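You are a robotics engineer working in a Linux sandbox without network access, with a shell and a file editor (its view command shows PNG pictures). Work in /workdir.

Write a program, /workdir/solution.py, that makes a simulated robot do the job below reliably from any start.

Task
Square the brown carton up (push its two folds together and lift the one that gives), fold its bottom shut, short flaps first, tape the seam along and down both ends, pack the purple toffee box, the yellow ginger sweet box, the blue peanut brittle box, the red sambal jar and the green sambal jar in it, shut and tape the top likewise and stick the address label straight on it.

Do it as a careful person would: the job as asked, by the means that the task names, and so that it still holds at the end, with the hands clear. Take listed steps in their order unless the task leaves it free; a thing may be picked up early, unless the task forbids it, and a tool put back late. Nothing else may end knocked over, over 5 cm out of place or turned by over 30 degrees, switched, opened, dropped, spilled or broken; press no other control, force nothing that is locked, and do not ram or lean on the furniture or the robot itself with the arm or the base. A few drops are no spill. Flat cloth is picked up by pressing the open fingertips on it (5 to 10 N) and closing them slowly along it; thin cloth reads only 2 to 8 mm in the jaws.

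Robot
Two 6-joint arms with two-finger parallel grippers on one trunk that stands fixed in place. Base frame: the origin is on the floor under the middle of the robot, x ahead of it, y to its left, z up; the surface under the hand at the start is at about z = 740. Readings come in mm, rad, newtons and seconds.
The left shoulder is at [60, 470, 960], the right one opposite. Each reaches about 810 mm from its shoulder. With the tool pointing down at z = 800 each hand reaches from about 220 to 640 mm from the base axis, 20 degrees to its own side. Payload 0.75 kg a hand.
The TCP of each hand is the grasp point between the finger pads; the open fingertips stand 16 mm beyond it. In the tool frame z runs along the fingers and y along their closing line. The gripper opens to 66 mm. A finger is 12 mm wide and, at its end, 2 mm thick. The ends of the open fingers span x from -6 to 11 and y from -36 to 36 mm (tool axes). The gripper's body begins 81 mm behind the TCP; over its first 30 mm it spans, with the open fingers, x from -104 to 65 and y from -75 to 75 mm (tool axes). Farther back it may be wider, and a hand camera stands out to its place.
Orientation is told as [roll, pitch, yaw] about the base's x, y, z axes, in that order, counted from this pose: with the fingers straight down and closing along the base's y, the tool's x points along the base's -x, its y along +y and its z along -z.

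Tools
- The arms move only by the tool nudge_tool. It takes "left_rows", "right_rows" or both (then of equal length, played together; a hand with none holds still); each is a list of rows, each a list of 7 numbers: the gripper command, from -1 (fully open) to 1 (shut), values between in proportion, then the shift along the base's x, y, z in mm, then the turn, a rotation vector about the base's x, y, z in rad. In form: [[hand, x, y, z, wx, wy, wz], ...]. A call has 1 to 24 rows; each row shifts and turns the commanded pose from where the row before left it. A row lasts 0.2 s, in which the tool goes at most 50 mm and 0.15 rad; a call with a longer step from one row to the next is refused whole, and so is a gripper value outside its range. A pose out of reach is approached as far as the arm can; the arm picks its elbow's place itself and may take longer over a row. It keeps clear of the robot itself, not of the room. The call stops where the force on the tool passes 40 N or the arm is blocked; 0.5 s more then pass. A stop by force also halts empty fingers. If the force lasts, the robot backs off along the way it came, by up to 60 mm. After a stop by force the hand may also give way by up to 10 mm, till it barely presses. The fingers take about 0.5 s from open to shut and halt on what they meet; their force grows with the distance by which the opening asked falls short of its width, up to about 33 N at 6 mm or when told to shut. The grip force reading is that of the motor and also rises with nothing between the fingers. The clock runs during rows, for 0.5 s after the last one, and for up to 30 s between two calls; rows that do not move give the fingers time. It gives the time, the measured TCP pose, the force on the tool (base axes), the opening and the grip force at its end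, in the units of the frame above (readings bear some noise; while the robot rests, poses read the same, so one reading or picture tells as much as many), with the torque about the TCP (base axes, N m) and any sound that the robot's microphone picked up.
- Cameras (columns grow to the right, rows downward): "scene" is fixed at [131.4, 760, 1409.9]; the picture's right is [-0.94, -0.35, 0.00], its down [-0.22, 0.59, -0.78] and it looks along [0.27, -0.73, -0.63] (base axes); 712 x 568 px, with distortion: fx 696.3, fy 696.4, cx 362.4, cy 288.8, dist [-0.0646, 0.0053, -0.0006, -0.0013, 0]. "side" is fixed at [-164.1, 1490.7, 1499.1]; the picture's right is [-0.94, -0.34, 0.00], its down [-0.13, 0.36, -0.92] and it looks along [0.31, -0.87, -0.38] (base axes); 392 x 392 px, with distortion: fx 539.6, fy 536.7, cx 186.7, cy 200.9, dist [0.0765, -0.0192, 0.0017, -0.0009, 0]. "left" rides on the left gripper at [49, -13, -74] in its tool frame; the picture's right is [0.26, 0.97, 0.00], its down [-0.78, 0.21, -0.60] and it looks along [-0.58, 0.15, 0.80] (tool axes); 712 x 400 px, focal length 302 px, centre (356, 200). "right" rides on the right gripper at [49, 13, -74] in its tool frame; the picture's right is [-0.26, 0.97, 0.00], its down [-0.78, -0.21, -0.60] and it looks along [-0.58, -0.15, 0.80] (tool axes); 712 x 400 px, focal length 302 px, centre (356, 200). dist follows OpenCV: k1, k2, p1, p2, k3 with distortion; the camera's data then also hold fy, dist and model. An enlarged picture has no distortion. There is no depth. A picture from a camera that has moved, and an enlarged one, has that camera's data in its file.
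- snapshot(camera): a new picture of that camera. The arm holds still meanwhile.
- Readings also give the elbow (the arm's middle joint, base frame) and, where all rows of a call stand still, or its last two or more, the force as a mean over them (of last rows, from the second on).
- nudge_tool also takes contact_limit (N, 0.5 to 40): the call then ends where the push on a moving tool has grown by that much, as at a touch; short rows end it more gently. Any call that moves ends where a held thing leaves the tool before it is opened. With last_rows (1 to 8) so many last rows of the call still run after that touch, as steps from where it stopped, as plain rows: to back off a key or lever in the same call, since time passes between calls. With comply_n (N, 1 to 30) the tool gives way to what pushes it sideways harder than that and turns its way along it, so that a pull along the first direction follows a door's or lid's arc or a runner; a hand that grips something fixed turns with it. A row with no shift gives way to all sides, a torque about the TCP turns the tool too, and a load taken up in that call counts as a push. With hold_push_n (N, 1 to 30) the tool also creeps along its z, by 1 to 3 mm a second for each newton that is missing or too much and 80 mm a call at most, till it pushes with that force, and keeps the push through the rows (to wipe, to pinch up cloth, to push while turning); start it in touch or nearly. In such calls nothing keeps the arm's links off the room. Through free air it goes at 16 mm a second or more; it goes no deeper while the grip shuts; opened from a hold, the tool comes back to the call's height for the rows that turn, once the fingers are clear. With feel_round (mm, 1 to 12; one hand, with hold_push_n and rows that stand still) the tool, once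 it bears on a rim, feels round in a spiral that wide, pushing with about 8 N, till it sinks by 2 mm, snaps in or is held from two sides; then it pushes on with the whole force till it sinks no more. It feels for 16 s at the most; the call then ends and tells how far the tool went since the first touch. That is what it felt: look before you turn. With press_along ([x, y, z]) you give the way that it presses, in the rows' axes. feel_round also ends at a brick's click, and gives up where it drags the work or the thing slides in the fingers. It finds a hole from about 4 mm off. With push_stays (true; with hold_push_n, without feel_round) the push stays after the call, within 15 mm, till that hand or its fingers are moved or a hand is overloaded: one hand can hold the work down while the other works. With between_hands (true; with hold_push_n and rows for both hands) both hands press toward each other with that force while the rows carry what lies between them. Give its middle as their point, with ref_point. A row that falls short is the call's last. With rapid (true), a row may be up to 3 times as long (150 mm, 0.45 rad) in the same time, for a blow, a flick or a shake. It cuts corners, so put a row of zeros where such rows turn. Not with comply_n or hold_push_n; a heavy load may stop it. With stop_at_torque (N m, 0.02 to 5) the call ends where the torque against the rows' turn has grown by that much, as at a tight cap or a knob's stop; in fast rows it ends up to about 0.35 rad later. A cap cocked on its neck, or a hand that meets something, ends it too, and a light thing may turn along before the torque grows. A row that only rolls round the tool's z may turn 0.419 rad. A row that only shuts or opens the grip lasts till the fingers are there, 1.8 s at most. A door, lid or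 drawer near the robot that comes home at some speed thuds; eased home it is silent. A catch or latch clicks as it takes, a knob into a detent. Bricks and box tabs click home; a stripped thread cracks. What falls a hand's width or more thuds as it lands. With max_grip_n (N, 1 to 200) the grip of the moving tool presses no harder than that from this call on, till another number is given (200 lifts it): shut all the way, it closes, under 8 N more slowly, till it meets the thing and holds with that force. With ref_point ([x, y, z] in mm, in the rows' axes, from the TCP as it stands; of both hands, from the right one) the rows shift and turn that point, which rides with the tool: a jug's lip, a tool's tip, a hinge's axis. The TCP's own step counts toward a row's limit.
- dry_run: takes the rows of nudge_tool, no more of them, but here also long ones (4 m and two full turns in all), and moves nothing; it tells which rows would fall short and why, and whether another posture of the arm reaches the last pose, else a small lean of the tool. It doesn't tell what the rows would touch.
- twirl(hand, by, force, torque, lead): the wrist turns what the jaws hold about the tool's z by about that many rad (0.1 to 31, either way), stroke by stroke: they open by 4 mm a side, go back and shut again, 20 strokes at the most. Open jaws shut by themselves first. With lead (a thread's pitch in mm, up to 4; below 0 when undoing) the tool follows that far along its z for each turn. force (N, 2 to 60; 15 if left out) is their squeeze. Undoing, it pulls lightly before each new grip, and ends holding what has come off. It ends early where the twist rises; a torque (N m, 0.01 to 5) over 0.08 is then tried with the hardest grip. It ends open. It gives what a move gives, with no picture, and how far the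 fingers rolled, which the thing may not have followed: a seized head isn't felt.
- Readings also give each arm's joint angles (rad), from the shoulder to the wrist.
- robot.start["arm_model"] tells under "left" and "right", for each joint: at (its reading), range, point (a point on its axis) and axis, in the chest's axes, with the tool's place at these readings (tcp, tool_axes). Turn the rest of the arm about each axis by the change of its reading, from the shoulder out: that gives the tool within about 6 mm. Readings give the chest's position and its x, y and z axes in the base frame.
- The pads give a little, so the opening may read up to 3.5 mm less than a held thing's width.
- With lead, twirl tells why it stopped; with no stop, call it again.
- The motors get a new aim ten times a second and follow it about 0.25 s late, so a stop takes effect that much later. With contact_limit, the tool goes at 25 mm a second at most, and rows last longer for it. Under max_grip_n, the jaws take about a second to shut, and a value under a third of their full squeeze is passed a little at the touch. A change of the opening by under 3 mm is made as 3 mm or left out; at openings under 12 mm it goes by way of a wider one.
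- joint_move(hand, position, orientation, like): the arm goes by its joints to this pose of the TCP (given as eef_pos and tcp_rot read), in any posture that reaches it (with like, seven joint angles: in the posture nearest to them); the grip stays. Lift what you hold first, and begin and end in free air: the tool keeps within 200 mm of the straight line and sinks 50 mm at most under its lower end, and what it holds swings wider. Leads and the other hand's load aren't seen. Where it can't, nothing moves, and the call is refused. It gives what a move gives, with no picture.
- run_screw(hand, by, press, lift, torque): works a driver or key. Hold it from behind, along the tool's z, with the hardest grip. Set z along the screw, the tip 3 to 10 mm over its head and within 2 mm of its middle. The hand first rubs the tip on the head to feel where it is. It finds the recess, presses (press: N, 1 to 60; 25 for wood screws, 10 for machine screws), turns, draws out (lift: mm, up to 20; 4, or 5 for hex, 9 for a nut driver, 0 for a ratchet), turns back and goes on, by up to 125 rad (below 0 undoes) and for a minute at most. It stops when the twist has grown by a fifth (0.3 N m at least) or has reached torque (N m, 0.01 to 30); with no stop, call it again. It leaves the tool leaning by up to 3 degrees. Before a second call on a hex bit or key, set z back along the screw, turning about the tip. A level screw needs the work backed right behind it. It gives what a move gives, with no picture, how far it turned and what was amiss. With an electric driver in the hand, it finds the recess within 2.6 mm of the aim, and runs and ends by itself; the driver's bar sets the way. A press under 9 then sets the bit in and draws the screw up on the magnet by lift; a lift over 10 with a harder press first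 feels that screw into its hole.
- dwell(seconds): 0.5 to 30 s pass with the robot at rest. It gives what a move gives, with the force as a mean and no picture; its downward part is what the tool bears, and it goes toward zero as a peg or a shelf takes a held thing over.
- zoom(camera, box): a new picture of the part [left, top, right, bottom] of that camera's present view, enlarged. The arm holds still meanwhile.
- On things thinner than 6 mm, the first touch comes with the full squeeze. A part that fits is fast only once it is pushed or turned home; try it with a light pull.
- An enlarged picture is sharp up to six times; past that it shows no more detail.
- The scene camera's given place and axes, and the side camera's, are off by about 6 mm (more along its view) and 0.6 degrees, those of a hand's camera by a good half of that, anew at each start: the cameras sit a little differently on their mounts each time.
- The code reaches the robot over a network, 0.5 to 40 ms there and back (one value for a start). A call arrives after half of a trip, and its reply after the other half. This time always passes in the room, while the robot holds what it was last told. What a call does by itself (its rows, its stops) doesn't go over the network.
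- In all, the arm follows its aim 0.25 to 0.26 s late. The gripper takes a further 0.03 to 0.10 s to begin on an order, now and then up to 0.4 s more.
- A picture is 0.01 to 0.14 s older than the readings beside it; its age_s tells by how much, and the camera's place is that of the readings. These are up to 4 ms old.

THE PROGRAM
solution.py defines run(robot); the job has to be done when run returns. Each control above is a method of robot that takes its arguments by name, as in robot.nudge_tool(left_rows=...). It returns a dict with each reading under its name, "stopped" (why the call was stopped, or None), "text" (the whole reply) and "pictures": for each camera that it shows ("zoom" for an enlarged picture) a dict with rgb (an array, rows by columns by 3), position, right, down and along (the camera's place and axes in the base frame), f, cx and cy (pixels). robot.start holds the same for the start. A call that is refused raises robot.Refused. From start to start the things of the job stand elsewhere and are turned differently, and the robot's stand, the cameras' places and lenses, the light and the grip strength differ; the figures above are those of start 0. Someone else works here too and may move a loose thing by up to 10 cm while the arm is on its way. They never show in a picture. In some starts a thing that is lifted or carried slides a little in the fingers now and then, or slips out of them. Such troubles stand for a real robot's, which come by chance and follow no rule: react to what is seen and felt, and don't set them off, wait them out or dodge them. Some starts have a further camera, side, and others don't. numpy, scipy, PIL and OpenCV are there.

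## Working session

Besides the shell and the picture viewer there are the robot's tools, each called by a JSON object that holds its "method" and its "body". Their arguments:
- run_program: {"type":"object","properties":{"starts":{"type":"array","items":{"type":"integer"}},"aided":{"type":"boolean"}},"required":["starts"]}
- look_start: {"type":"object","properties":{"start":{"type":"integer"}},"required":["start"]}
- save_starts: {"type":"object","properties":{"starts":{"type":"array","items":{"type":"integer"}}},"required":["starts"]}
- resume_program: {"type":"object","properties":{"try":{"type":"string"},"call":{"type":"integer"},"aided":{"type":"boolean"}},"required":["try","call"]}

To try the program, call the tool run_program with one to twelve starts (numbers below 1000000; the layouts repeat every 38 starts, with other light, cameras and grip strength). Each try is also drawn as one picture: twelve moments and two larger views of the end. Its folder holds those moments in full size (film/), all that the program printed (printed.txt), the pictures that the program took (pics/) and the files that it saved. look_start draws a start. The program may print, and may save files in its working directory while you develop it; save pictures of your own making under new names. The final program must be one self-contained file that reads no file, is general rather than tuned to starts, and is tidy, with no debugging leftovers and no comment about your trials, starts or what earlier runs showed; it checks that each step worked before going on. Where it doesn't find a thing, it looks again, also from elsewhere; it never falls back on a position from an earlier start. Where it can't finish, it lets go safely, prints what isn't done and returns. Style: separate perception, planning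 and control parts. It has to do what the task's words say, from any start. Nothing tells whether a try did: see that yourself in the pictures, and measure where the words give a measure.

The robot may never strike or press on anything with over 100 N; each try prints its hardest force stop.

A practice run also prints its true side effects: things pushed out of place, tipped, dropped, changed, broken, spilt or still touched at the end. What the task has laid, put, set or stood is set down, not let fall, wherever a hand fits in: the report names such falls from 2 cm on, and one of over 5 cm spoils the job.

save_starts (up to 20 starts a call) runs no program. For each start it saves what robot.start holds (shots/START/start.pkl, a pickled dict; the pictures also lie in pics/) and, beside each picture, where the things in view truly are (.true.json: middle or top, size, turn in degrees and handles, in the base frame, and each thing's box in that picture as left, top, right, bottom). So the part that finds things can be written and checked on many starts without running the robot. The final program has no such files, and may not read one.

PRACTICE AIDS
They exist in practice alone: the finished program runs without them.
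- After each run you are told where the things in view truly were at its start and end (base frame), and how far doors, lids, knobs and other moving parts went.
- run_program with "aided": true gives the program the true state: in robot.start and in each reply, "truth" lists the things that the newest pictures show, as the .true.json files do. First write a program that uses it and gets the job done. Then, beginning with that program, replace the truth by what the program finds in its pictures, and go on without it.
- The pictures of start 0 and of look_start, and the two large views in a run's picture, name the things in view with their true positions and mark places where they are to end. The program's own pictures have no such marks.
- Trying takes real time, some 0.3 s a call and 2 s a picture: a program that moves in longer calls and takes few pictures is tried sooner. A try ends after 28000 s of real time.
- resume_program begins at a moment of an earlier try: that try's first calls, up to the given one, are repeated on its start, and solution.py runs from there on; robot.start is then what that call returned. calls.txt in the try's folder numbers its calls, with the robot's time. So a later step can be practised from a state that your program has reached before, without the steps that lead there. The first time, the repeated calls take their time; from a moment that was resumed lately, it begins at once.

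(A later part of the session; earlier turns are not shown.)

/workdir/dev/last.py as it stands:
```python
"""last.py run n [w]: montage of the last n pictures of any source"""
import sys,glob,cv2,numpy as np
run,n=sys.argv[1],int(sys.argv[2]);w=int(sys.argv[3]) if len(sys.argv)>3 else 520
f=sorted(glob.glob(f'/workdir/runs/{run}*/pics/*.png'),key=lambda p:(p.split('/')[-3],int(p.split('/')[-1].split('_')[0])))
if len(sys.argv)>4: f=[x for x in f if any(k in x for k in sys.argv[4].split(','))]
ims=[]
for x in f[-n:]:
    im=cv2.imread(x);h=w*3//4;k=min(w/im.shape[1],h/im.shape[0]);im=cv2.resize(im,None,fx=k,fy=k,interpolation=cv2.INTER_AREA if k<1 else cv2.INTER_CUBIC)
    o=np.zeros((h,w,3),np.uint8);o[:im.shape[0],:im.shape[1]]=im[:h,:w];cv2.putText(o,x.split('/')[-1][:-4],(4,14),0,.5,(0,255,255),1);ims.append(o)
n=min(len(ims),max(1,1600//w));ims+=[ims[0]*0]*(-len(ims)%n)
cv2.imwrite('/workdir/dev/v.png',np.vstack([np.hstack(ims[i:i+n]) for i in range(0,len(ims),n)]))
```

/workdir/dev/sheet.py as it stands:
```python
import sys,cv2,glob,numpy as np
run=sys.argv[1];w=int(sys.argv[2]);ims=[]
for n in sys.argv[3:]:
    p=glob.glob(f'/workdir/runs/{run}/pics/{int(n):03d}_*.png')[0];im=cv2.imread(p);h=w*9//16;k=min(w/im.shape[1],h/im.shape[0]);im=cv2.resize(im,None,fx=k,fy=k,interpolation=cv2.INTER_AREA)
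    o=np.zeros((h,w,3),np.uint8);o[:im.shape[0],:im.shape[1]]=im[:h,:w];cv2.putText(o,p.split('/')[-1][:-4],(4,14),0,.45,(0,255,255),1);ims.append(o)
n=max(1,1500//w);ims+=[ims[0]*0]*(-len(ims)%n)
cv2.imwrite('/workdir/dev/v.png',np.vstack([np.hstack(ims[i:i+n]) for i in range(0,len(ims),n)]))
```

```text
start 97: the program ran to its end; ended at 478 s after 318 calls; force stops 0; side effects: none; picture: runs/133_start97/film.png
truly, at the start (base frame, mm): brown carton middle [391.0, 25.0, 742.0], turned -96.0 degrees; purple toffee box middle [360.0, 397.0, 756.0], turned 92.0 degrees; brown carton inside top [347.0, 30.0, 828.0], turned -96.0 degrees; yellow ginger sweet box middle [511.0, 232.0, 755.0], turned -31.0 degrees; blue peanut brittle box middle [316.0, 254.0, 757.0], turned -123.0 degrees; red sambal jar middle [414.0, 215.0, 770.0], turned 174.0 degrees; green sambal jar middle [211.0, 415.0, 770.0], turned -169.0 degrees; address label middle [585.0, -250.0, 815.0], turned -90.0 degrees; brown carton back wall middle [374.0, -144.0, 752.0], turned to 178.0 degrees (shut 90.0, open 0.0); brown carton back bottom flap middle [281.0, -134.0, 752.0], turned to 0.0 degrees (shut 90.0, open 0.0); brown carton left wall middle [395.0, 60.0, 749.0], turned to 2.0 degrees (shut 90.0, open 0.0); brown carton front bottom flap middle [298.0, 35.0, 742.0], turned to 0.0 degrees (shut 90.0, open 0.0); brown carton left bottom flap middle [306.0, 69.0, 749.0], turned to 0.0 degrees (shut 90.0, open 0.0); brown carton back top flap middle [467.0, -154.0, 752.0], turned to 0.0 degrees (shut 90.0, open 0.0); brown carton front top flap middle [485.0, 15.0, 742.0], turned to 0.0 degrees (shut 90.0, open 0.0); brown carton left top flap middle [485.0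, 51.0, 749.0], turned to 0.0 degrees (shut 90.0, open 0.0)
truly, at the end (base frame, mm): brown carton middle [298.0, -95.0, 876.0], turned -36.0 degrees; purple toffee box middle [441.0, 407.0, 756.0], turned 1.0 degrees; brown carton inside top [349.0, -24.0, 921.0], turned -36.0 degrees; yellow ginger sweet box middle [529.0, 511.0, 755.0], turned 91.0 degrees; blue peanut brittle box middle [319.0, 466.0, 757.0], turned -89.0 degrees; red sambal jar middle [276.0, 330.0, 770.0], turned 84.0 degrees; green sambal jar middle [211.0, 415.0, 770.0], turned -169.0 degrees; address label middle [585.0, -250.0, 815.0], turned -90.0 degrees; brown carton front bottom flap middle [319.0, -67.0, 953.0], turned to 53.4 degrees (shut 90.0, open 0.0); brown carton right bottom flap middle [416.0, -71.0, 924.0], turned to 88.9 degrees (shut 90.0, open 0.0); brown carton right wall middle [451.0, -97.0, 876.0], turned to 87.9 degrees (shut 90.0, open 0.0); brown carton back bottom flap middle [384.0, 14.0, 953.0], turned to 53.4 degrees (shut 90.0, open 0.0); brown carton back wall middle [405.0, 43.0, 876.0], turned to 92.1 degrees (shut 90.0, open 0.0); brown carton left bottom flap middle [287.0, 19.0, 923.0], turned to 90.4 degrees (shut 90.0, open 0.0); brown carton left wall middle [253.0, 45.0, 876.0], turned to 87.9 degrees (shut 90.0, open 0.0); label feeder middle [611.0, -250.0, 777.0], turned -90.0 degrees
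truly, parts that move: brown carton back wall turns from 90 (shut) to 0 (open) degrees: 178 at the start, 45 to 178 on the way, 92.1 at the end; brown carton back bottom flap turns from 90 (shut) to 0 (open) degrees: 0 at the start, -2.6 to 90.3 on the way, 53.4 at the end; brown carton left wall turns from 90 (shut) to 0 (open) degrees: 2 at the start, 2 to 135 on the way, 87.9 at the end; brown carton front bottom flap turns from 90 (shut) to 0 (open) degrees: 0 at the start, -1.7 to 90.3 on the way, 53.4 at the end; brown carton left bottom flap turns from 90 (shut) to 0 (open) degrees: 0 at the start, 0 to 149.4 on the way, 90.4 at the end; brown carton back top flap turns from 90 (shut) to 0 (open) degrees: 0 at the start, 0 to 1.9 on the way, 1.7 at the end; brown carton front top flap turns from 90 (shut) to 0 (open) degrees: 0 at the start, 0 to 8.8 on the way, 8.7 at the end; brown carton left top flap turns from 90 (shut) to 0 (open) degrees: 0 at the start, 0 to 0 on the way, -0 at the end
Stopped: the tape gun does not stay on the carton
Not done: tape the bottom; turn the carton over; pack the goods; bring the carton within reach of both hands; fold the top shut; tape the top; stick the label on

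start 98: the program ran to its end; ended at 1048 s after 626 calls; force stops 0; side effects: none; picture: runs/133_start98/film.png
truly, at the start (base frame, mm): purple toffee box middle [384.0, 407.0, 756.0], turned 53.0 degrees; brown carton inside top [320.0, 35.0, 828.0], turned -90.0 degrees; yellow ginger sweet box middle [420.0, 301.0, 755.0], turned 19.0 degrees; blue peanut brittle box middle [560.0, 40.0, 757.0], turned 58.0 degrees; red sambal jar middle [556.0, 228.0, 770.0], turned -166.0 degrees; green sambal jar middle [242.0, 392.0, 770.0], turned -79.0 degrees; address label middle [585.0, -300.0, 815.0], turned -90.0 degrees; brown carton back wall middle [365.0, -135.0, 752.0], turned to 178.0 degrees (shut 90.0, open 0.0); brown carton back bottom flap middle [271.0, -135.0, 752.0], turned to 0.0 degrees (shut 90.0, open 0.0); brown carton right wall middle [365.0, -170.0, 745.0], turned to 2.0 degrees (shut 90.0, open 0.0); brown carton left wall middle [365.0, 70.0, 749.0], turned to 2.0 degrees (shut 90.0, open 0.0); brown carton back top flap middle [459.0, -135.0, 752.0], turned to 0.0 degrees (shut 90.0, open 0.0); brown carton front bottom flap middle [271.0, 35.0, 742.0], turned to 0.0 degrees (shut 90.0, open 0.0); brown carton right bottom flap middle [275.0, -170.0, 745.0], turned to -0.0 degrees (shut 90.0, open 0.0); brown carton left bottom flap middle [275.0, 70.0, 749.0], turned to 0.0 degrees (shut 90.0, open 0.0); brown carton front top flap middle [459.0, 35.0, 742.0], turned to 0.0 degrees (shut 90.0, open 0.0)
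truly, at the end (base frame, mm): brown carton middle [344.0, -113.0, 792.0], turned 143.0 degrees; purple toffee box middle [414.0, -7.0, 763.0], turned -34.0 degrees; brown carton inside top [396.0, -44.0, 748.0], turned 143.0 degrees; yellow ginger sweet box middle [409.0, 3.0, 794.0], turned 146.0 degrees; blue peanut brittle box middle [369.0, -76.0, 765.0], turned 145.0 degrees; red sambal jar middle [355.0, 50.0, 777.0], turned -135.0 degrees; address label middle [371.0, -76.0, 845.0], turned 53.0 degrees; red tape gun middle [373.0, -423.0, 769.0], turned 1.0 degrees; brown carton front top flap middle [370.0, -78.0, 843.0], turned to 90.3 degrees (shut 90.0, open 0.0); label feeder middle [611.0, -300.0, 777.0], turned -90.0 degrees; brown carton left top flap middle [455.0, -90.0, 839.0], turned to 90.0 degrees (shut 90.0, open 0.0); brown carton left wall middle [491.0, -115.0, 792.0], turned to 87.7 degrees (shut 90.0, open 0.0)
truly, parts that move: brown carton back wall turns from 90 (shut) to 0 (open) degrees: 178 at the start, 45 to 178 on the way, 92.3 at the end; brown carton back bottom flap turns from 90 (shut) to 0 (open) degrees: 0 at the start, -1.7 to 90.3 on the way, 90 at the end; brown carton right wall turns from 90 (shut) to 0 (open) degrees: 2 at the start, 2 to 135 on the way, 87.7 at the end; brown carton left wall turns from 90 (shut) to 0 (open) degrees: 2 at the start, 2 to 135 on the way, 87.7 at the end; brown carton back top flap turns from 90 (shut) to 0 (open) degrees: 0 at the start, -1.4 to 90.3 on the way, 90.2 at the end; brown carton front bottom flap turns from 90 (shut) to 0 (open) degrees: 0 at the start, 0 to 90.3 on the way, 90 at the end; brown carton right bottom flap turns from 90 (shut) to 0 (open) degrees: -0 at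 the start, -0 to 148.4 on the way, 89.7 at the end; brown carton left bottom flap turns from 90 (shut) to 0 (open) degrees: 0 at the start, 0 to 147.9 on the way, 89.7 at the end
The carton is packed, taped and labelled.

start 99: the program ran to its end; ended at 1056 s after 638 calls; force stops 0; side effects: none; picture: runs/133_start99/film.png
truly, at the start (base frame, mm): brown carton middle [420.0, -36.0, 742.0], turned -76.0 degrees; purple toffee box middle [552.0, 353.0, 756.0], turned -174.0 degrees; brown carton inside top [377.0, -47.0, 828.0], turned -76.0 degrees; yellow ginger sweet box middle [457.0, 200.0, 755.0], turned -36.0 degrees; blue peanut brittle box middle [591.0, 193.0, 757.0], turned 132.0 degrees; red sambal jar middle [323.0, 144.0, 770.0], turned 141.0 degrees; green sambal jar middle [418.0, 325.0, 770.0], turned 134.0 degrees; address label middle [696.0, -339.0, 815.0], turned -60.0 degrees; brown carton front bottom flap middle [329.0, -59.0, 742.0], turned to 0.0 degrees (shut 90.0, open 0.0); brown carton left bottom flap middle [325.0, -24.0, 749.0], turned to 0.0 degrees (shut 90.0, open 0.0); brown carton back bottom flap middle [371.0, -224.0, 752.0], turned to 0.0 degrees (shut 90.0, open 0.0); brown carton left wall middle [412.0, -2.0, 749.0], turned to 2.0 degrees (shut 90.0, open 0.0); brown carton back wall middle [462.0, -201.0, 752.0], turned to 178.0 degrees (shut 90.0, open 0.0); brown carton right bottom flap middle [383.0, -257.0, 745.0], turned to -0.0 degrees (shut 90.0, open 0.0); brown carton right wall middle [471.0, -235.0, 745.0], turned to 2.0 degrees (shut 90.0, open 0.0); brown carton front top flap middle [511.0, -13.0, 742.0], turned to 0.0 degrees (shut 90.0, open 0.0)
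truly, at the end (base frame, mm): brown carton middle [349.0, -159.0, 792.0], turned 142.0 degrees; purple toffee box middle [423.0, -58.0, 763.0], turned -35.0 degrees; brown carton inside top [403.0, -91.0, 748.0], turned 142.0 degrees; yellow ginger sweet box middle [415.0, -43.0, 794.0], turned -36.0 degrees; blue peanut brittle box middle [372.0, -124.0, 765.0], turned -37.0 degrees; red sambal jar middle [360.0, 5.0, 777.0], turned -169.0 degrees; green sambal jar middle [301.0, -78.0, 777.0], turned 171.0 degrees; address label middle [373.0, -125.0, 845.0], turned 53.0 degrees; red tape gun middle [429.0, -529.0, 769.0], turned 14.0 degrees; brown carton front top flap middle [376.0, -125.0, 843.0], turned to 90.2 degrees (shut 90.0, open 0.0); brown carton left top flap middle [461.0, -138.0, 839.0], turned to 90.0 degrees (shut 90.0, open 0.0); brown carton left wall middle [496.0, -164.0, 792.0], turned to 87.7 degrees (shut 90.0, open 0.0); brown carton back top flap middle [425.0, -52.0, 843.0], turned to 90.2 degrees (shut 90.0, open 0.0); brown carton front bottom flap middle [376.0, -125.0, 742.0], turned to 90.0 degrees (shut 90.0, open 0.0); brown carton right top flap middle [339.0, -39.0, 839.0], turned to 90.0 degrees (shut 90.0, open 0.0); brown carton left bottom flap middle [461.0, -138.0, 745.0], turned to 89.7 degrees (shut 90.0, open 0.0)
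truly, parts that move: brown carton front bottom flap turns from 90 (shut) to 0 (open) degrees: 0 at the start, -0.8 to 90.3 on the way, 90 at the end; brown carton left bottom flap turns from 90 (shut) to 0 (open) degrees: 0 at the start, 0 to 149.5 on the way, 89.7 at the end; brown carton back bottom flap turns from 90 (shut) to 0 (open) degrees: 0 at the start, -2 to 90.3 on the way, 90 at the end; brown carton left wall turns from 90 (shut) to 0 (open) degrees: 2 at the start, 2 to 135 on the way, 87.7 at the end; brown carton back wall turns from 90 (shut) to 0 (open) degrees: 178 at the start, 45 to 178 on the way, 92.3 at the end; brown carton right bottom flap turns from 90 (shut) to 0 (open) degrees: -0 at the start, -0 to 145.4 on the way, 89.9 at the end; brown carton right wall turns from 90 (shut) to 0 (open) degrees: 2 at the start, 2 to 135 on the way, 87.7 at the end; brown carton front top flap turns from 90 (shut) to 0 (open) degrees: 0 at the start, 0 to 90.3 on the way, 90.2 at the end
The carton is packed, taped and labelled.
```

```bash
cd /workdir; cat src/56_tape.py src/44_taping.py
```

```text
    def grip_gun(self, seat):
        """Shuts the fingers on the tape gun's handle, so that it has this seat; returns the tool's pose, or None if it missed."""
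        rig, right, gun = self.rig, self.right, self.place.gun
        right.open_to(66)
        at, before, upright = chained(gun.pose, inverse(seat)), gun.place, gun.upright
        rig.go(right, best_way(right, [(0, [shifted(at, Z * 75), at], None)])[2], self.place.obstacles(), 20)
        rig.settle(right, within=4, tries=1)
        if not gun.locate([self.eyes.look("right"), self.eyes.look("scene")]):
            return self.find_again(gun, right)
        if norm(gun.place - before) > 12 or gun.upright != upright:
            return None
        at, self.gun_home = chained(gun.pose, inverse(seat)), self.gun_home or (gun.place, gun.yaw)
        rig.line({right: shifted(at, Z * 30)})
        rig.settle(right, within=2.5, tries=2)
        rig.line({right: at}, 15)
        rig.settle(right, within=2, tries=2)
        rig.set_fingers({right: 0})
        DEV.say('gun', right.width, right.miss)
        if abs(right.width - 23) < 4:
            return at
        self.let_gun_go(at)

    def let_gun_go(self, at):
        self.rig.set_fingers({self.right: 66})
        self.rig.line({self.right: shifted(at, Z * 75)})

    def shift_gun(self, shift, turn=0.0):
        """Draws the tape gun over the table with the upright hand, which needs less room than the leaning one."""
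        rig, right, gun = self.rig, self.right, self.place.gun

        def track(seat):
            return [chained((gun.place + shift * t, rot_z(gun.yaw + turn * t)), inverse(seat)) for t in np.linspace(0, 1, 5)]

        seats = [chained((0 * Z, rot_z(way_round)), gun_seat(0.0, 8)) for way_round in (np.pi, 0)]
        seat = best_way(right, [(k, track(seat), seat) for k, seat in enumerate(seats)])[1]
        if self.grip_gun(seat):
            poses = track(seat)
            rig.follow({right: [shifted(pose, Z * 4) for pose in poses] + poses[-1:]}, 6 + 6 * abs(turn))
            rig.settle(right, within=3, tries=2)
            gun.place, gun.yaw = gun.place + shift, gun.yaw + turn
            self.let_gun_go(poses[-1])

    def take_gun(self):
        """Takes hold of the tape gun; where it lies too near the robot's stand for that, shifts it first."""
        for _ in range(6):
            room = hand_clearance(chained(self.place.gun.pose, inverse(gun_seat(40 * DEG))), 66, STAND)
            if not self.place.gun.upright:
                self.turn_gun_over(*self.gun_home)
            elif room < 8:
                self.shift_gun(X * (16 - room))
            elif self.grip_gun(gun_seat(40 * DEG)):
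                self.gun_hand = GunHand(self.right, gun_seat(46 * DEG))
                return
        raise Trouble("the tape gun could not be picked up")

    def put_gun_back(self):
        rig, right, gun = self.rig, self.right, self.place.gun
        at = self.gun_hand.lying(gun)
        rig.go(right, best_way(right, [(0, [shifted(at, Z * 65), at], None)])[2], self.place.obstacles(gun), 20, 25)
        rig.line({right: shifted(at, Z * 25)}, 20)
        rig.settle(right, within=4, tries=1)
        rig.line({right: shifted(at, -Z * 3)}, 8)
        right.unload()
        rig.follow({right: [at]})
        self.let_gun_go(at)

    def turn_gun_over(self, home, home_yaw):
        """Lifts the overturned gun by the end of its handle; a light grip lets it hang straight, and it is laid down the other way up."""
        rig, right, gun = self.rig, self.right, self.place.gun
        _, at, *path = best_way(right, righting_ways(self.place, home, home_yaw), STAND)[0]
        if not self.grip_gun(chained(inverse(at), gun.pose)):
            return
        right.hold(np.array([(0, 0, 0, 20)]), 4.6)
        with contextlib.suppress(Slip):
            for pose in path[:6]:
                rig.follow({right: [pose]}, 15, learn=False)
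            rig.set_fingers({right: 0}, 12)
            rig.set_fingers({right: 0})
            rig.follow({right: path[6:13]}, 20, learn=False)
            for pose in path[13:]:
                rig.follow({right: [pose]}, 12, learn=False)
            right.unload()
        self.find_fallen_gun()

    def draw_gun_to(self, place, yaw):
        gun = self.place.gun
        for _ in range(8):
            turn = wrap(yaw - gun.yaw)
            if not gun.upright:
                self.turn_gun_over(place, yaw)
            elif norm(place - gun.place) < 20 and abs(turn) < 8 * DEG:
                return
            else:
                share = min(1.0, 80 * DEG / (abs(turn) + 1e-6))
                self.shift_gun((place - gun.place) * share, turn * share)
        raise Trouble("the tape gun could not be drawn to its place")

    def find_fallen_gun(self):
        right, gun = self.right, self.place.gun
        gun.place, gun.has_fallen = at_height(right.where, TABLE) + heading(gun.yaw) * 30, True
        self.let_gun_go(right.now)
        self.rig.wait(2)
        if not gun.locate(self.look_down(right, gun.place + Z * 110)):
            self.find_again(gun, right)
        DEV.say('fallen', gun.place, gun.yaw / DEG, gun.upright)

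    def use_gun(self, bare):
        """Picks the tape gun up, makes a pass with it and puts it back. If it slips out, it is first drawn to where it lay."""
        gun, home = self.place.gun, None
        for _ in range(6):
            self.take_gun()
            home = home or (gun.place, gun.yaw)
            with contextlib.suppress(Slip):
                self.rig.line({self.right: shifted(self.right.aim, Z * 75)}, 15)
                self.lay_tape(bare)
                bare = []
                return self.put_gun_back()
            try:
                self.find_fallen_gun()
                self.draw_gun_to(*home)
            except Trouble as trouble:
                print("The tape gun has slipped out of the hand and is not back at its place:", trouble)
            if not bare:
                return
        raise Trouble("the tape gun does not stay in the hand")

    def bring_gun(self):
        """Holds the gun over the far end of the carton and looks where its roller is."""
        rig, right, gun, carton = self.rig, self.right, self.place.gun, self.place.carton
        start = GunHand(right, gun_seat(46 * DEG)).rolling(carton, 175, 80, -18)
        rig.go(right, best_way(right, [(0, [start], None)], tolerance=0.5)[2], self.place.obstacles(gun), 20, 25)
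        rig.settle(right, within=5, tries=1)
        views = self.eyes.look_all()
        seat = find_gun_seat(gun, views, right.now)
        carton = self.place.carton = self.see_carton(views=views).on_seam(views[1])
        aside = find_roller(views[1], chained(right.now, seat), carton.axes[:, 1:])[0]
        self.gun_hand = GunHand(right, shifted(seat, right.now[1].T @ carton.axes[:, 1] * aside))
        DEV.seen()
        DEV.tp('bring')

    def anchor(self):
        rig, left = self.rig, self.left
        left.open_to(0)
        rig.go(left, best_way(left, [(0, [shifted(anchor_pose(self.place.carton), Z * 30)], None)])[2], self.place.obstacles(), 15)
        press_beside_seam(rig, self.place.carton)

    def lay_tape(self, bare):
        for _ in range(3):
            self.bring_gun()
            taping = Taping(self.rig, self.place.carton, self.gun_hand, bare)
            try:
                return taping.run()
            except Astray:
                taping.lift()
        raise Trouble("the tape gun does not stay on the carton")

    def see_tape(self):
        """The faces on which tape is missing."""
        rig, carton, obstacles = self.rig, self.place.carton, self.place.obstacles()
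        for arm, end in ((self.left, -1), (self.right, 1)):
            arm.open_to(66)
            rig.go(arm, best_way(arm, end_viewing_ways(arm, carton, end), obstacles, wanted=25)[2], obstacles, 20)
        rig.wait(0.5)
        views = self.eyes.look_all()
        return self.see_carton(views=views).bare_faces(*views[1:])
def press_beside_seam(rig, carton):
    rig.line({rig.left: shifted(anchor_pose(carton), Z * 12)})
    rig.line({rig.left: anchor_pose(carton)}, 10)
    rig.press({rig.left: (-Z, Taping.HOLD)}, 2)


class Taping:
    """One pass of the tape gun: up the far wall (face 1), along the top (0) and down the near wall (-1).

    The left hand holds the carton down, and so also tells when it slides. A spot is (along, up, tilt of the gun).
    """

    HOLD, WALL, OVER = 17, END + ROLLER_RADIUS, TOP + ROLLER_RADIUS

    def __init__(self, rig, carton, hand, bare):
        self.rig, self.carton, self.hand, self.bare = rig, carton, hand, bare
        self.held_at = rig.left.where

    def move(self, spots, pace, push=None, learn=False):
        """Returns where the roller has got to in the carton's frame."""
        left, right, carton = self.rig.left, self.rig.right, self.carton
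        carton.centre, self.held_at = carton.centre + flat(left.where - self.held_at), left.where
        self.rig.follow({right: [self.hand.rolling(carton, *spot) for spot in spots]}, pace, push and {right: push}, learn=learn)
        DEV.tp(spots[-1] + (push[1] * 10 if push else 0,))
        return (right.where - carton.centre) @ carton.axes

    def back_up(self, face):
        """The left hand leans against the push that is to come."""
        left = self.rig.left
        self.rig.follow({left: [left.aim]}, push={left: (-Z, self.HOLD)}, brace={left: self.carton.axes[:, 0] * face * 3.5}, learn=False)

    def on_top(self, stops, newtons=6.0):
        for along in stops:
            spot = along, self.OVER, np.interp(along, (-112, 25, 110), (46, 12, -4))
            if self.move([spot], 7, (-Z, newtons), True)[2] < self.OVER - 15:
                raise Astray("the roller has run off the top")

    def on_wall(self, face, heights, tilt):
        """Where the wall is bare, it is pressed harder until tape is heard to come off the roll."""
        rig, inward, before = self.rig, -self.carton.axes[:, 0] * face, self.rig.heard.count("rip")
        rig.right.depth = 2.0

        def press(up, newtons):
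            if self.move([(face * self.WALL, up, tilt)], 7, (inward, newtons), True)[0] * face < self.WALL - 32:
                raise Astray("the roller has run off the wall")

        press(heights[0], 3.5)
        for count, up in enumerate(heights[1:-1], 1):
            for newtons in (4.0, 4.8, 5.5, 6.2, 7.0):
                press(up, newtons)
                if newtons > 5 and face not in self.bare or rig.heard.count("rip") >= before + count:
                    break
            rig.right.effort = min(rig.right.effort, 0.0)
        press(heights[-1], 2.5)

    def run(self):
        rig, left = self.rig, self.rig.left
        self.back_up(1)
        rig.line({rig.right: self.hand.rolling(self.carton, self.WALL + 14, 2, -18)}, 15)
        rig.settle(rig.right, within=3, tries=2)
        self.on_wall(1, (2, 13, 38, 44), -19)
        self.move([(self.WALL, self.OVER + 4, -12)], 7, (-self.carton.axes[:, 0], 0.5))
        for more in (5, 10, 16):
            if self.move([(END - 20, self.OVER + more, -5)], 10)[0] < END - 10:
                break
        self.back_up(0)
        self.on_top([END - 21], 4.0)
        self.on_top([END - 17, END - 17, 80, 45])
        if left.width > 10:
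            rig.follow({left: [left.aim]})
            rig.line({left: shifted(left.aim, Z * 25)}, 10)
            left.open_to(0)
            press_beside_seam(rig, self.carton)
            self.held_at = left.where
        self.on_top([20, -8, -40, -75, -98, -111])
        self.move([(-END - 8, self.OVER, 50)], 7, (-Z, 4.0))
        for more in (2, 7, 13):
            if self.move([(-self.WALL - more, TOP + 4, 53), (-self.WALL - more, TOP - 8, 56)], 10)[2] < TOP - 2:
                break
        self.back_up(-1)
        self.on_wall(-1, (44, 37, 13, 2), 58)
        self.move([(-155, 4, 50), (-185, 10, 35), (-215, 25, 22), (-235, 55, 12), (-240, 110, 10)], 10)
        rig.follow({left: [left.now, shifted(left.now, Z * 20), shifted(left.now, Z * 60 + self.carton.axes[:, 1] * 30)]}, 15, learn=False)

    def lift(self):
        """Takes the gun off the carton, wherever it is."""
        right, carton = self.rig.right, self.carton
        along = (right.where - carton.centre) @ carton.axes[:, 0]
        away = shifted(right.now, carton.axes[:, 0] * 30 * np.sign(along) * (abs(along) > 90))
        self.rig.follow({right: [away, shifted(away, Z * (carton.centre[2] + 110 - right.where[2]))]}, 12, learn=False)
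```

```bash
cd /workdir; cat src/24_carton.py | sed -n 1,185p; ls runs/133_start88/pics | grep png | sort -n | tail -48 | tr '\n' ' '
```

```text
BOARD, HALF_LENGTH, HALF_WIDTH, HALF_HEIGHT, FLAP = 3.7, 120.0, 85.0, 50.5, 85.0
END, TOP = HALF_LENGTH + BOARD, HALF_HEIGHT + 2.5
SHORT, LONG = (0, 1), (2, 3)
BALANCE = vec(7, 0, 16)
CARD_LIKING = liking(card=1, orange=0.3, red=0, yellow=0, purple=0, green=0, blue=-0.3, other=-0.3)
ACROSS_TAPE = np.arange(-66, 66.1, 2.0)


def redness(view, grid):
    """For each row of points across a seam, how much redder its middle is than its sides, as tape makes it."""
    rgb = view.rgb_at(grid).astype(np.float32) + 5
    red = np.ma.masked_array(np.log(rgb[..., 0] / rgb[..., 1]), ~np.isin(view.colours_at(grid), (CARD, ORANGE, OTHER)))
    middle, beside = (np.ma.median(red[:, part], axis=1) for part in (abs(ACROSS_TAPE) < 13, abs(ACROSS_TAPE) > 37))
    return (middle - beside).filled(0)


class Carton:
    """The carton as twelve boards. Its x runs along the seam and its z toward the flaps that count as upper.

    Sides 0 and 1 are the short ones at -x and +x, sides 2 and 3 the long ones at -y and +y. `corner` is the
    angle from x to the short walls. A flap's angle is 0 when it is in line with its wall and 90 degrees when shut.
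    """

    def __init__(self, centre, axes, corner):
        self.centre, self.axes, self.corner = centre, axes, corner
        self.upper, self.lower = np.zeros(4), np.zeros(4)
        self.score = self.share = 0.0

    @property
    def yaw(self):
        return np.arctan2(self.axes[1, 0], self.axes[0, 0])

    @property
    def pose(self):
        return self.centre, self.axes

    def at(self, along, across, up):
        return self.centre + self.axes @ vec(along, across, up)

    def side(self, k):
        """The middle of a wall's inner face, its outward normal and the direction along it."""
        sign, long, short = 2 * (k % 2) - 1, self.axes[:, 0], self.axes @ heading(self.corner)
        if k in SHORT:
            return self.centre + long * sign * HALF_LENGTH, cross(short, self.axes[:, 2]) * sign, short
        return self.centre + short * sign * HALF_WIDTH, self.axes[:, 1] * sign, long

    def flap(self, k, angle, end=1):
        """The middle of a flap's hinge, the direction to its free edge and the normal of its outer face."""
        middle, outward, _ = self.side(k)
        up = self.axes[:, 2] * end
        return middle + up * (HALF_HEIGHT - 3.5 * (k in SHORT)), mix(up, -outward, angle), mix(outward, up, angle)

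    def boards(self):
        """The middles of the boards, their axes (as rows) and their sizes."""
        boards = []
        for k in range(4):
            middle, outward, along = self.side(k)
            span = 2 * (HALF_WIDTH if k in SHORT else HALF_LENGTH)
            boards.append((middle + outward * BOARD / 2, (along, self.axes[:, 2], outward), (span, 2 * HALF_HEIGHT, BOARD)))
            for end, angles in ((1, self.upper), (-1, self.lower)):
                hinge, onward, normal = self.flap(k, angles[k], end)
                boards.append((hinge + onward * FLAP / 2 + normal * BOARD / 2, (along, onward, normal),
                               (span - 12 * (k in SHORT), FLAP, BOARD)))
        return (np.array(part) for part in zip(*boards))

    def parts(self):
        middles, axes, sizes = self.boards()
        return middles[:, None] + (box_corners(1.0)[None] * sizes[:, None]) @ axes

    def distance(self, points):
        middles, axes, sizes = self.boards()
        beyond = np.abs(np.einsum("bij,bnj->bni", axes, points[None] - middles[:, None])) - sizes[:, None] / 2
        return (np.linalg.norm(np.maximum(beyond, 0), axis=2) + np.minimum(beyond.max(axis=2), 0)).min(axis=0)

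    def changed(self, shift=(0, 0, 0), turn=0.0, corner=0.0, upper=0.0, lower=0.0):
        other = Carton(self.centre + shift, rot_z(turn) @ self.axes, self.corner + corner)
        if abs(self.axes[2, 1]) > 0.9:
            other.centre = at_height(other.centre, TABLE + BOARD + HALF_WIDTH * np.sin(other.corner))
        other.upper, other.lower = self.upper + upper, self.lower + lower
        return other

    def fitted(self, views, corner=False, flaps=(), reach=12.0):
        """The carton moved on the table, and bent where that is asked for, until its outline suits the views."""
        evidence, flaps = Evidence(views, CARD_LIKING), list(flaps)

        def variant(values):
            upper, values = np.zeros(4), np.r_[values, np.zeros(5)]
            upper[flaps] = values[3 + corner:][:len(flaps)]
            return self.changed(flat(values), values[2], values[3] * corner, upper)

        values = best_values(lambda v: evidence.score(variant(v).parts()), np.zeros(3), (reach, reach, reach / 120))
        steps = np.r_[4, 4, 0.03, [0.08] * corner, [0.15] * len(flaps)]
        if len(steps) > 3:
            values = best_values(lambda v: evidence.score(variant(v).parts()), np.r_[values, 0 * steps[3:]], steps, 5.0, 3)
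        return variant(values).rated(evidence)

    def rated(self, evidence):
        pixels, self.share = evidence.support(self.parts())
        self.score = evidence.score(self.parts()) * (pixels > 3000 and self.share > 0.85)
        return self

    def rolled(self, angle, about, shift=0.0):
        """The carton with its far end turned up by the angle."""
        other = self.changed()
        other.centre, other.axes = shifted(turned(self.pose, rot(-self.axes[:, 1] * angle), about), shift)
        return other

    @property
    def roll(self):
        """The angle by which the far end has been turned up from upright."""
        return np.arctan2(self.axes[:, 2] @ cross(Z, self.axes[:, 1]), self.axes[2, 2])

    def resting(self, roll):
        """The carton on the table at this roll."""
        other = self.rolled(roll - self.roll, self.at(*BALANCE))
        other.centre[2] += TABLE - other.parts()[..., 2].min()
        return other

    def settled(self, lying):
        """The open carton on the table, on a long wall or on its lower flaps."""
        height = BOARD + HALF_WIDTH if lying else FLAP + HALF_HEIGHT
        return Carton(at_height(self.centre, TABLE + height), rot_z(self.yaw) @ rot(X * lying * np.pi / 2), self.corner)

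    def swung(self, views):
        """The carton that hangs between the hands, turned until its outline suits the views."""
        evidence, along = Evidence(views, CARD_LIKING), cross(self.axes[:, 1], Z)

        def variant(values):
            return self.rolled(values[0], self.at(*BALANCE), along * values[1] + Z * values[2])

        def score(values):
            return evidence.score(variant(values).parts())

        start = max((vec(angle * DEG, 0, 0) for angle in range(0, 360, 10)), key=score)
        return variant(best_values(score, start, (0.1, 5, 5), 30.0)).rated(evidence)

    def holds(self, thing, view):
        """Tells whether a view from above shows the thing's colour through the opening.

        In the brown light within, yellow is told only by its hue against that of the card.
        """
        window, mask = view.outline(np.array([slab(Z * HALF_HEIGHT, (2 * HALF_LENGTH - 10, 2 * HALF_WIDTH - 10, 0))]) @ self.axes.T + self.centre)
        colours = view.colours[window][mask > 0]
        seen = colours == thing.colour
        if thing.colour == YELLOW and CARD in colours:
            hue, strength, value = (part[window][mask > 0] for part in hues(view.rgb))
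            seen |= (hue > np.median(hue[colours == CARD]) + 5) & (hue < 68) & (strength > 150) & (value > 60)
        DEV.say('holds', seen.sum())
        return seen.sum() > 300

    def grid(self, along, across, up):
        """Points of the carton's frame in rows and columns; one of the coordinates is a single number."""
        return self.centre + np.stack(np.meshgrid(along, across, up, indexing="ij"), -1).squeeze() @ self.axes.T

    def bare_faces(self, near, far):
        """Where views of the two ends show no tape: on the near wall (-1), the top (0) or the far wall (1)."""
        top = np.max([redness(view, self.grid(np.arange(-108, 109, 6.0), ACROSS_TAPE, TOP)) for view in (near, far)], axis=0)
        walls = {end: redness(view, self.grid(END * end, ACROSS_TAPE, vec(14, 18, 32, 36)).swapaxes(0, 1))
                 for end, view in ((-1, near), (1, far))}
        DEV.say('tape', np.round(top * 100).astype(int), {k: np.round(v * 100) for k, v in walls.items()})
        return [face for face, red in {0: top, **walls}.items() if np.maximum(red[1:], red[:-1]).min() < 0.06]

    def right_way_up(self, views):
        """With only its bottom shut, the carton has the same outline when it is turned end over end; the tape tells which it is."""
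        def tape(grid):
            return max(np.median(redness(view, grid)) for view in views)

        if abs(self.axes[2, 2]) > 0.9:
            return self.resting(np.pi * (tape(self.resting(np.pi).grid(np.arange(-108, 109, 6.0), ACROSS_TAPE, -TOP)) > 0.075))
        twins = self, self.rolled(np.pi, self.at(0, 0, FLAP / 2))
        return max(twins, key=lambda twin: tape(twin.grid(END * twin.axes[2, 0], ACROSS_TAPE, np.arange(-42, -15, 4.0)).swapaxes(0, 1)))

    def on_seam(self, view):
        """The carton moved sideways and turned so that its seam is where a view from close above shows it."""
        along, across = np.arange(-100, 116, 2.0), np.arange(-36, 36, 0.5)
        grid = self.grid(along, across, TOP)
        shade = np.log(view.rgb_at(grid).mean(axis=2) + 10)
        card = np.isin(view.colours_at(grid), (CARD, ORANGE))
        ridge = np.minimum(np.roll(shade, 7, 1), np.roll(shade, -7, 1)) - shade
        ridge = cv2.blur(np.clip(ridge, 0, 0.5) * np.roll(card, 9, 1) * np.roll(card, -9, 1), (3, 1))
        lines = [(offset, slope) for offset in np.arange(-16, 16, 0.5) for slope in np.arange(-0.1, 0.1, 0.004)]
        scores = [ridge[np.arange(len(along)), np.searchsorted(across, offset + slope * along - 0.25)].mean() for offset, slope in lines]
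        offset, slope = lines[int(np.argmax(scores))]
        DEV.say('seam', offset, slope / DEG, max(scores))
        return self.changed(self.axes[:, 1] * offset, slope) if max(scores) > 0.05 else self
415_left.png 416_right.png 418_left.png 431_left.png 433_left.png 447_left.png 449_left.png 464_left.png 467_left.png 484_left.png 487_left.png 501_left.png 503_scene.png 504_left.png 505_right.png 518_scene.png 519_left.png 520_right.png 554_scene.png 555_left.png 556_right.png 568_scene.png 569_left.png 570_right.png 572_right.png 573_scene.png 585_scene.png 586_left.png 587_right.png 637_scene.png 638_left.png 639_right.png 647_right.png 648_scene.png 657_scene.png 658_left.png 659_right.png 712_scene.png 713_left.png 714_right.png 721_right.png 722_scene.png 731_scene.png 732_left.png 733_right.png 791_scene.png 792_left.png 793_right.png 
```

```bash
cd /workdir/dev; python3 sheet.py 133_start88 560 637 638 639 712 713 714 791 792 793
```

```text
(no output)
```

View /workdir/dev/v.png

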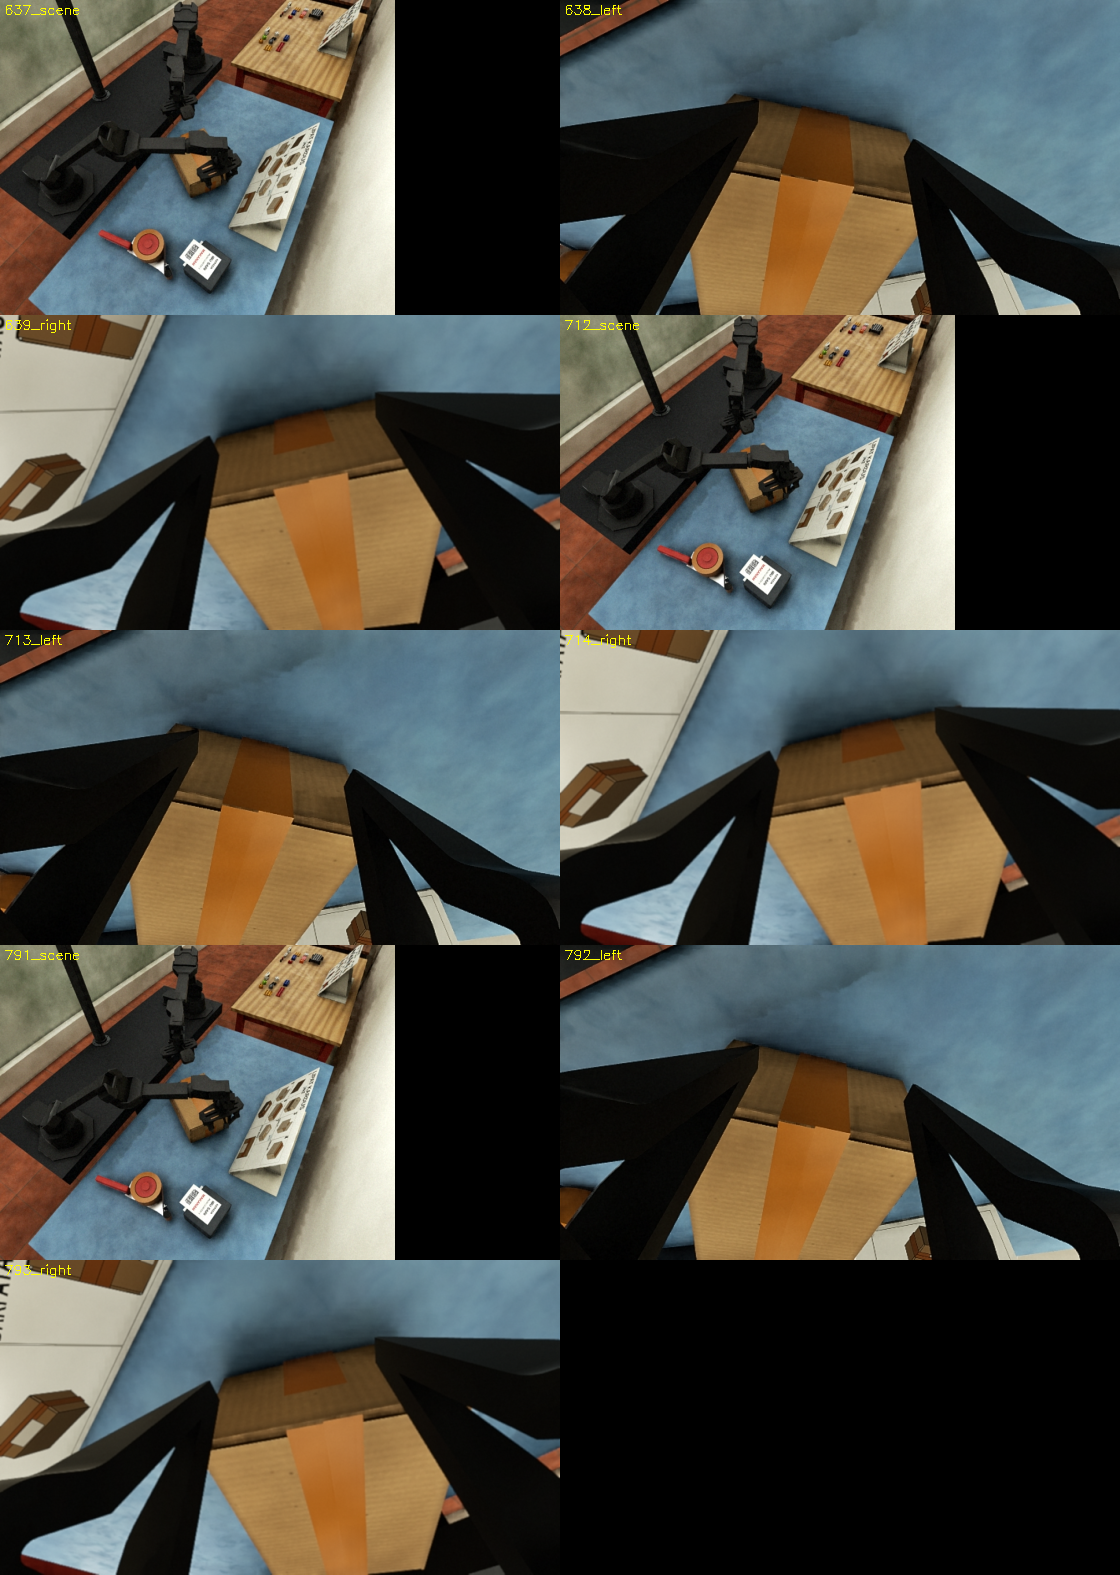

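```bash
cd /workdir/dev; sed -n 1,3p ../runs/133_start92/calls.txt; tail -32 ../runs/133_start92/calls.txt | cut -c1-160; ls ../runs/133_start92/pics | grep png | sort -n | tail -12 | tr '\n' ' '; echo; ls ../runs/133_start97/pics | grep png | sort -n | tail -24 | tr '\n' ' '; python3 last.py 133_start92 9 520
```

```text
1 0.8 s joint_move
2 1.6 s joint_move
3 4.3 s nudge_tool
42 41.4 s snapshot
43 43.9 s nudge_tool
44 45.0 s dwell
45 45.0 s snapshot
46 45.0 s snapshot
47 47.7 s nudge_tool
48 48.8 s dwell
49 48.8 s snapshot
50 48.9 s snapshot
51 48.9 s snapshot
52 53.3 s nudge_tool
53 54.4 s dwell
54 54.4 s snapshot
55 54.5 s snapshot
56 88.4 s nudge_tool
57 89.4 s dwell
58 89.5 s snapshot
59 89.5 s snapshot
60 93.1 s nudge_tool
61 98.6 s nudge_tool
62 102.7 s nudge_tool
63 102.7 s snapshot
64 104.0 s nudge_tool
65 105.5 s nudge_tool
66 106.3 s joint_move
67 107.0 s joint_move
68 107.8 s joint_move
69 110.1 s nudge_tool
70 110.9 s joint_move
71 113.2 s nudge_tool
72 116.2 s nudge_tool
73 117.4 s nudge_tool
047_left.png 048_right.png 051_left.png 052_right.png 056_left.png 057_right.png 058_scene.png 062_left.png 063_right.png 067_right.png 068_scene.png 073_left.png 
216_left.png 217_right.png 240_scene.png 241_left.png 242_right.png 260_scene.png 261_left.png 262_right.png 270_scene.png 271_left.png 272_right.png 275_right.png 276_scene.png 289_right.png 290_scene.png 299_scene.png 300_left.png 301_right.png 311_scene.png 312_left.png 313_right.png 326_scene.png 327_left.png 328_right.png 
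```

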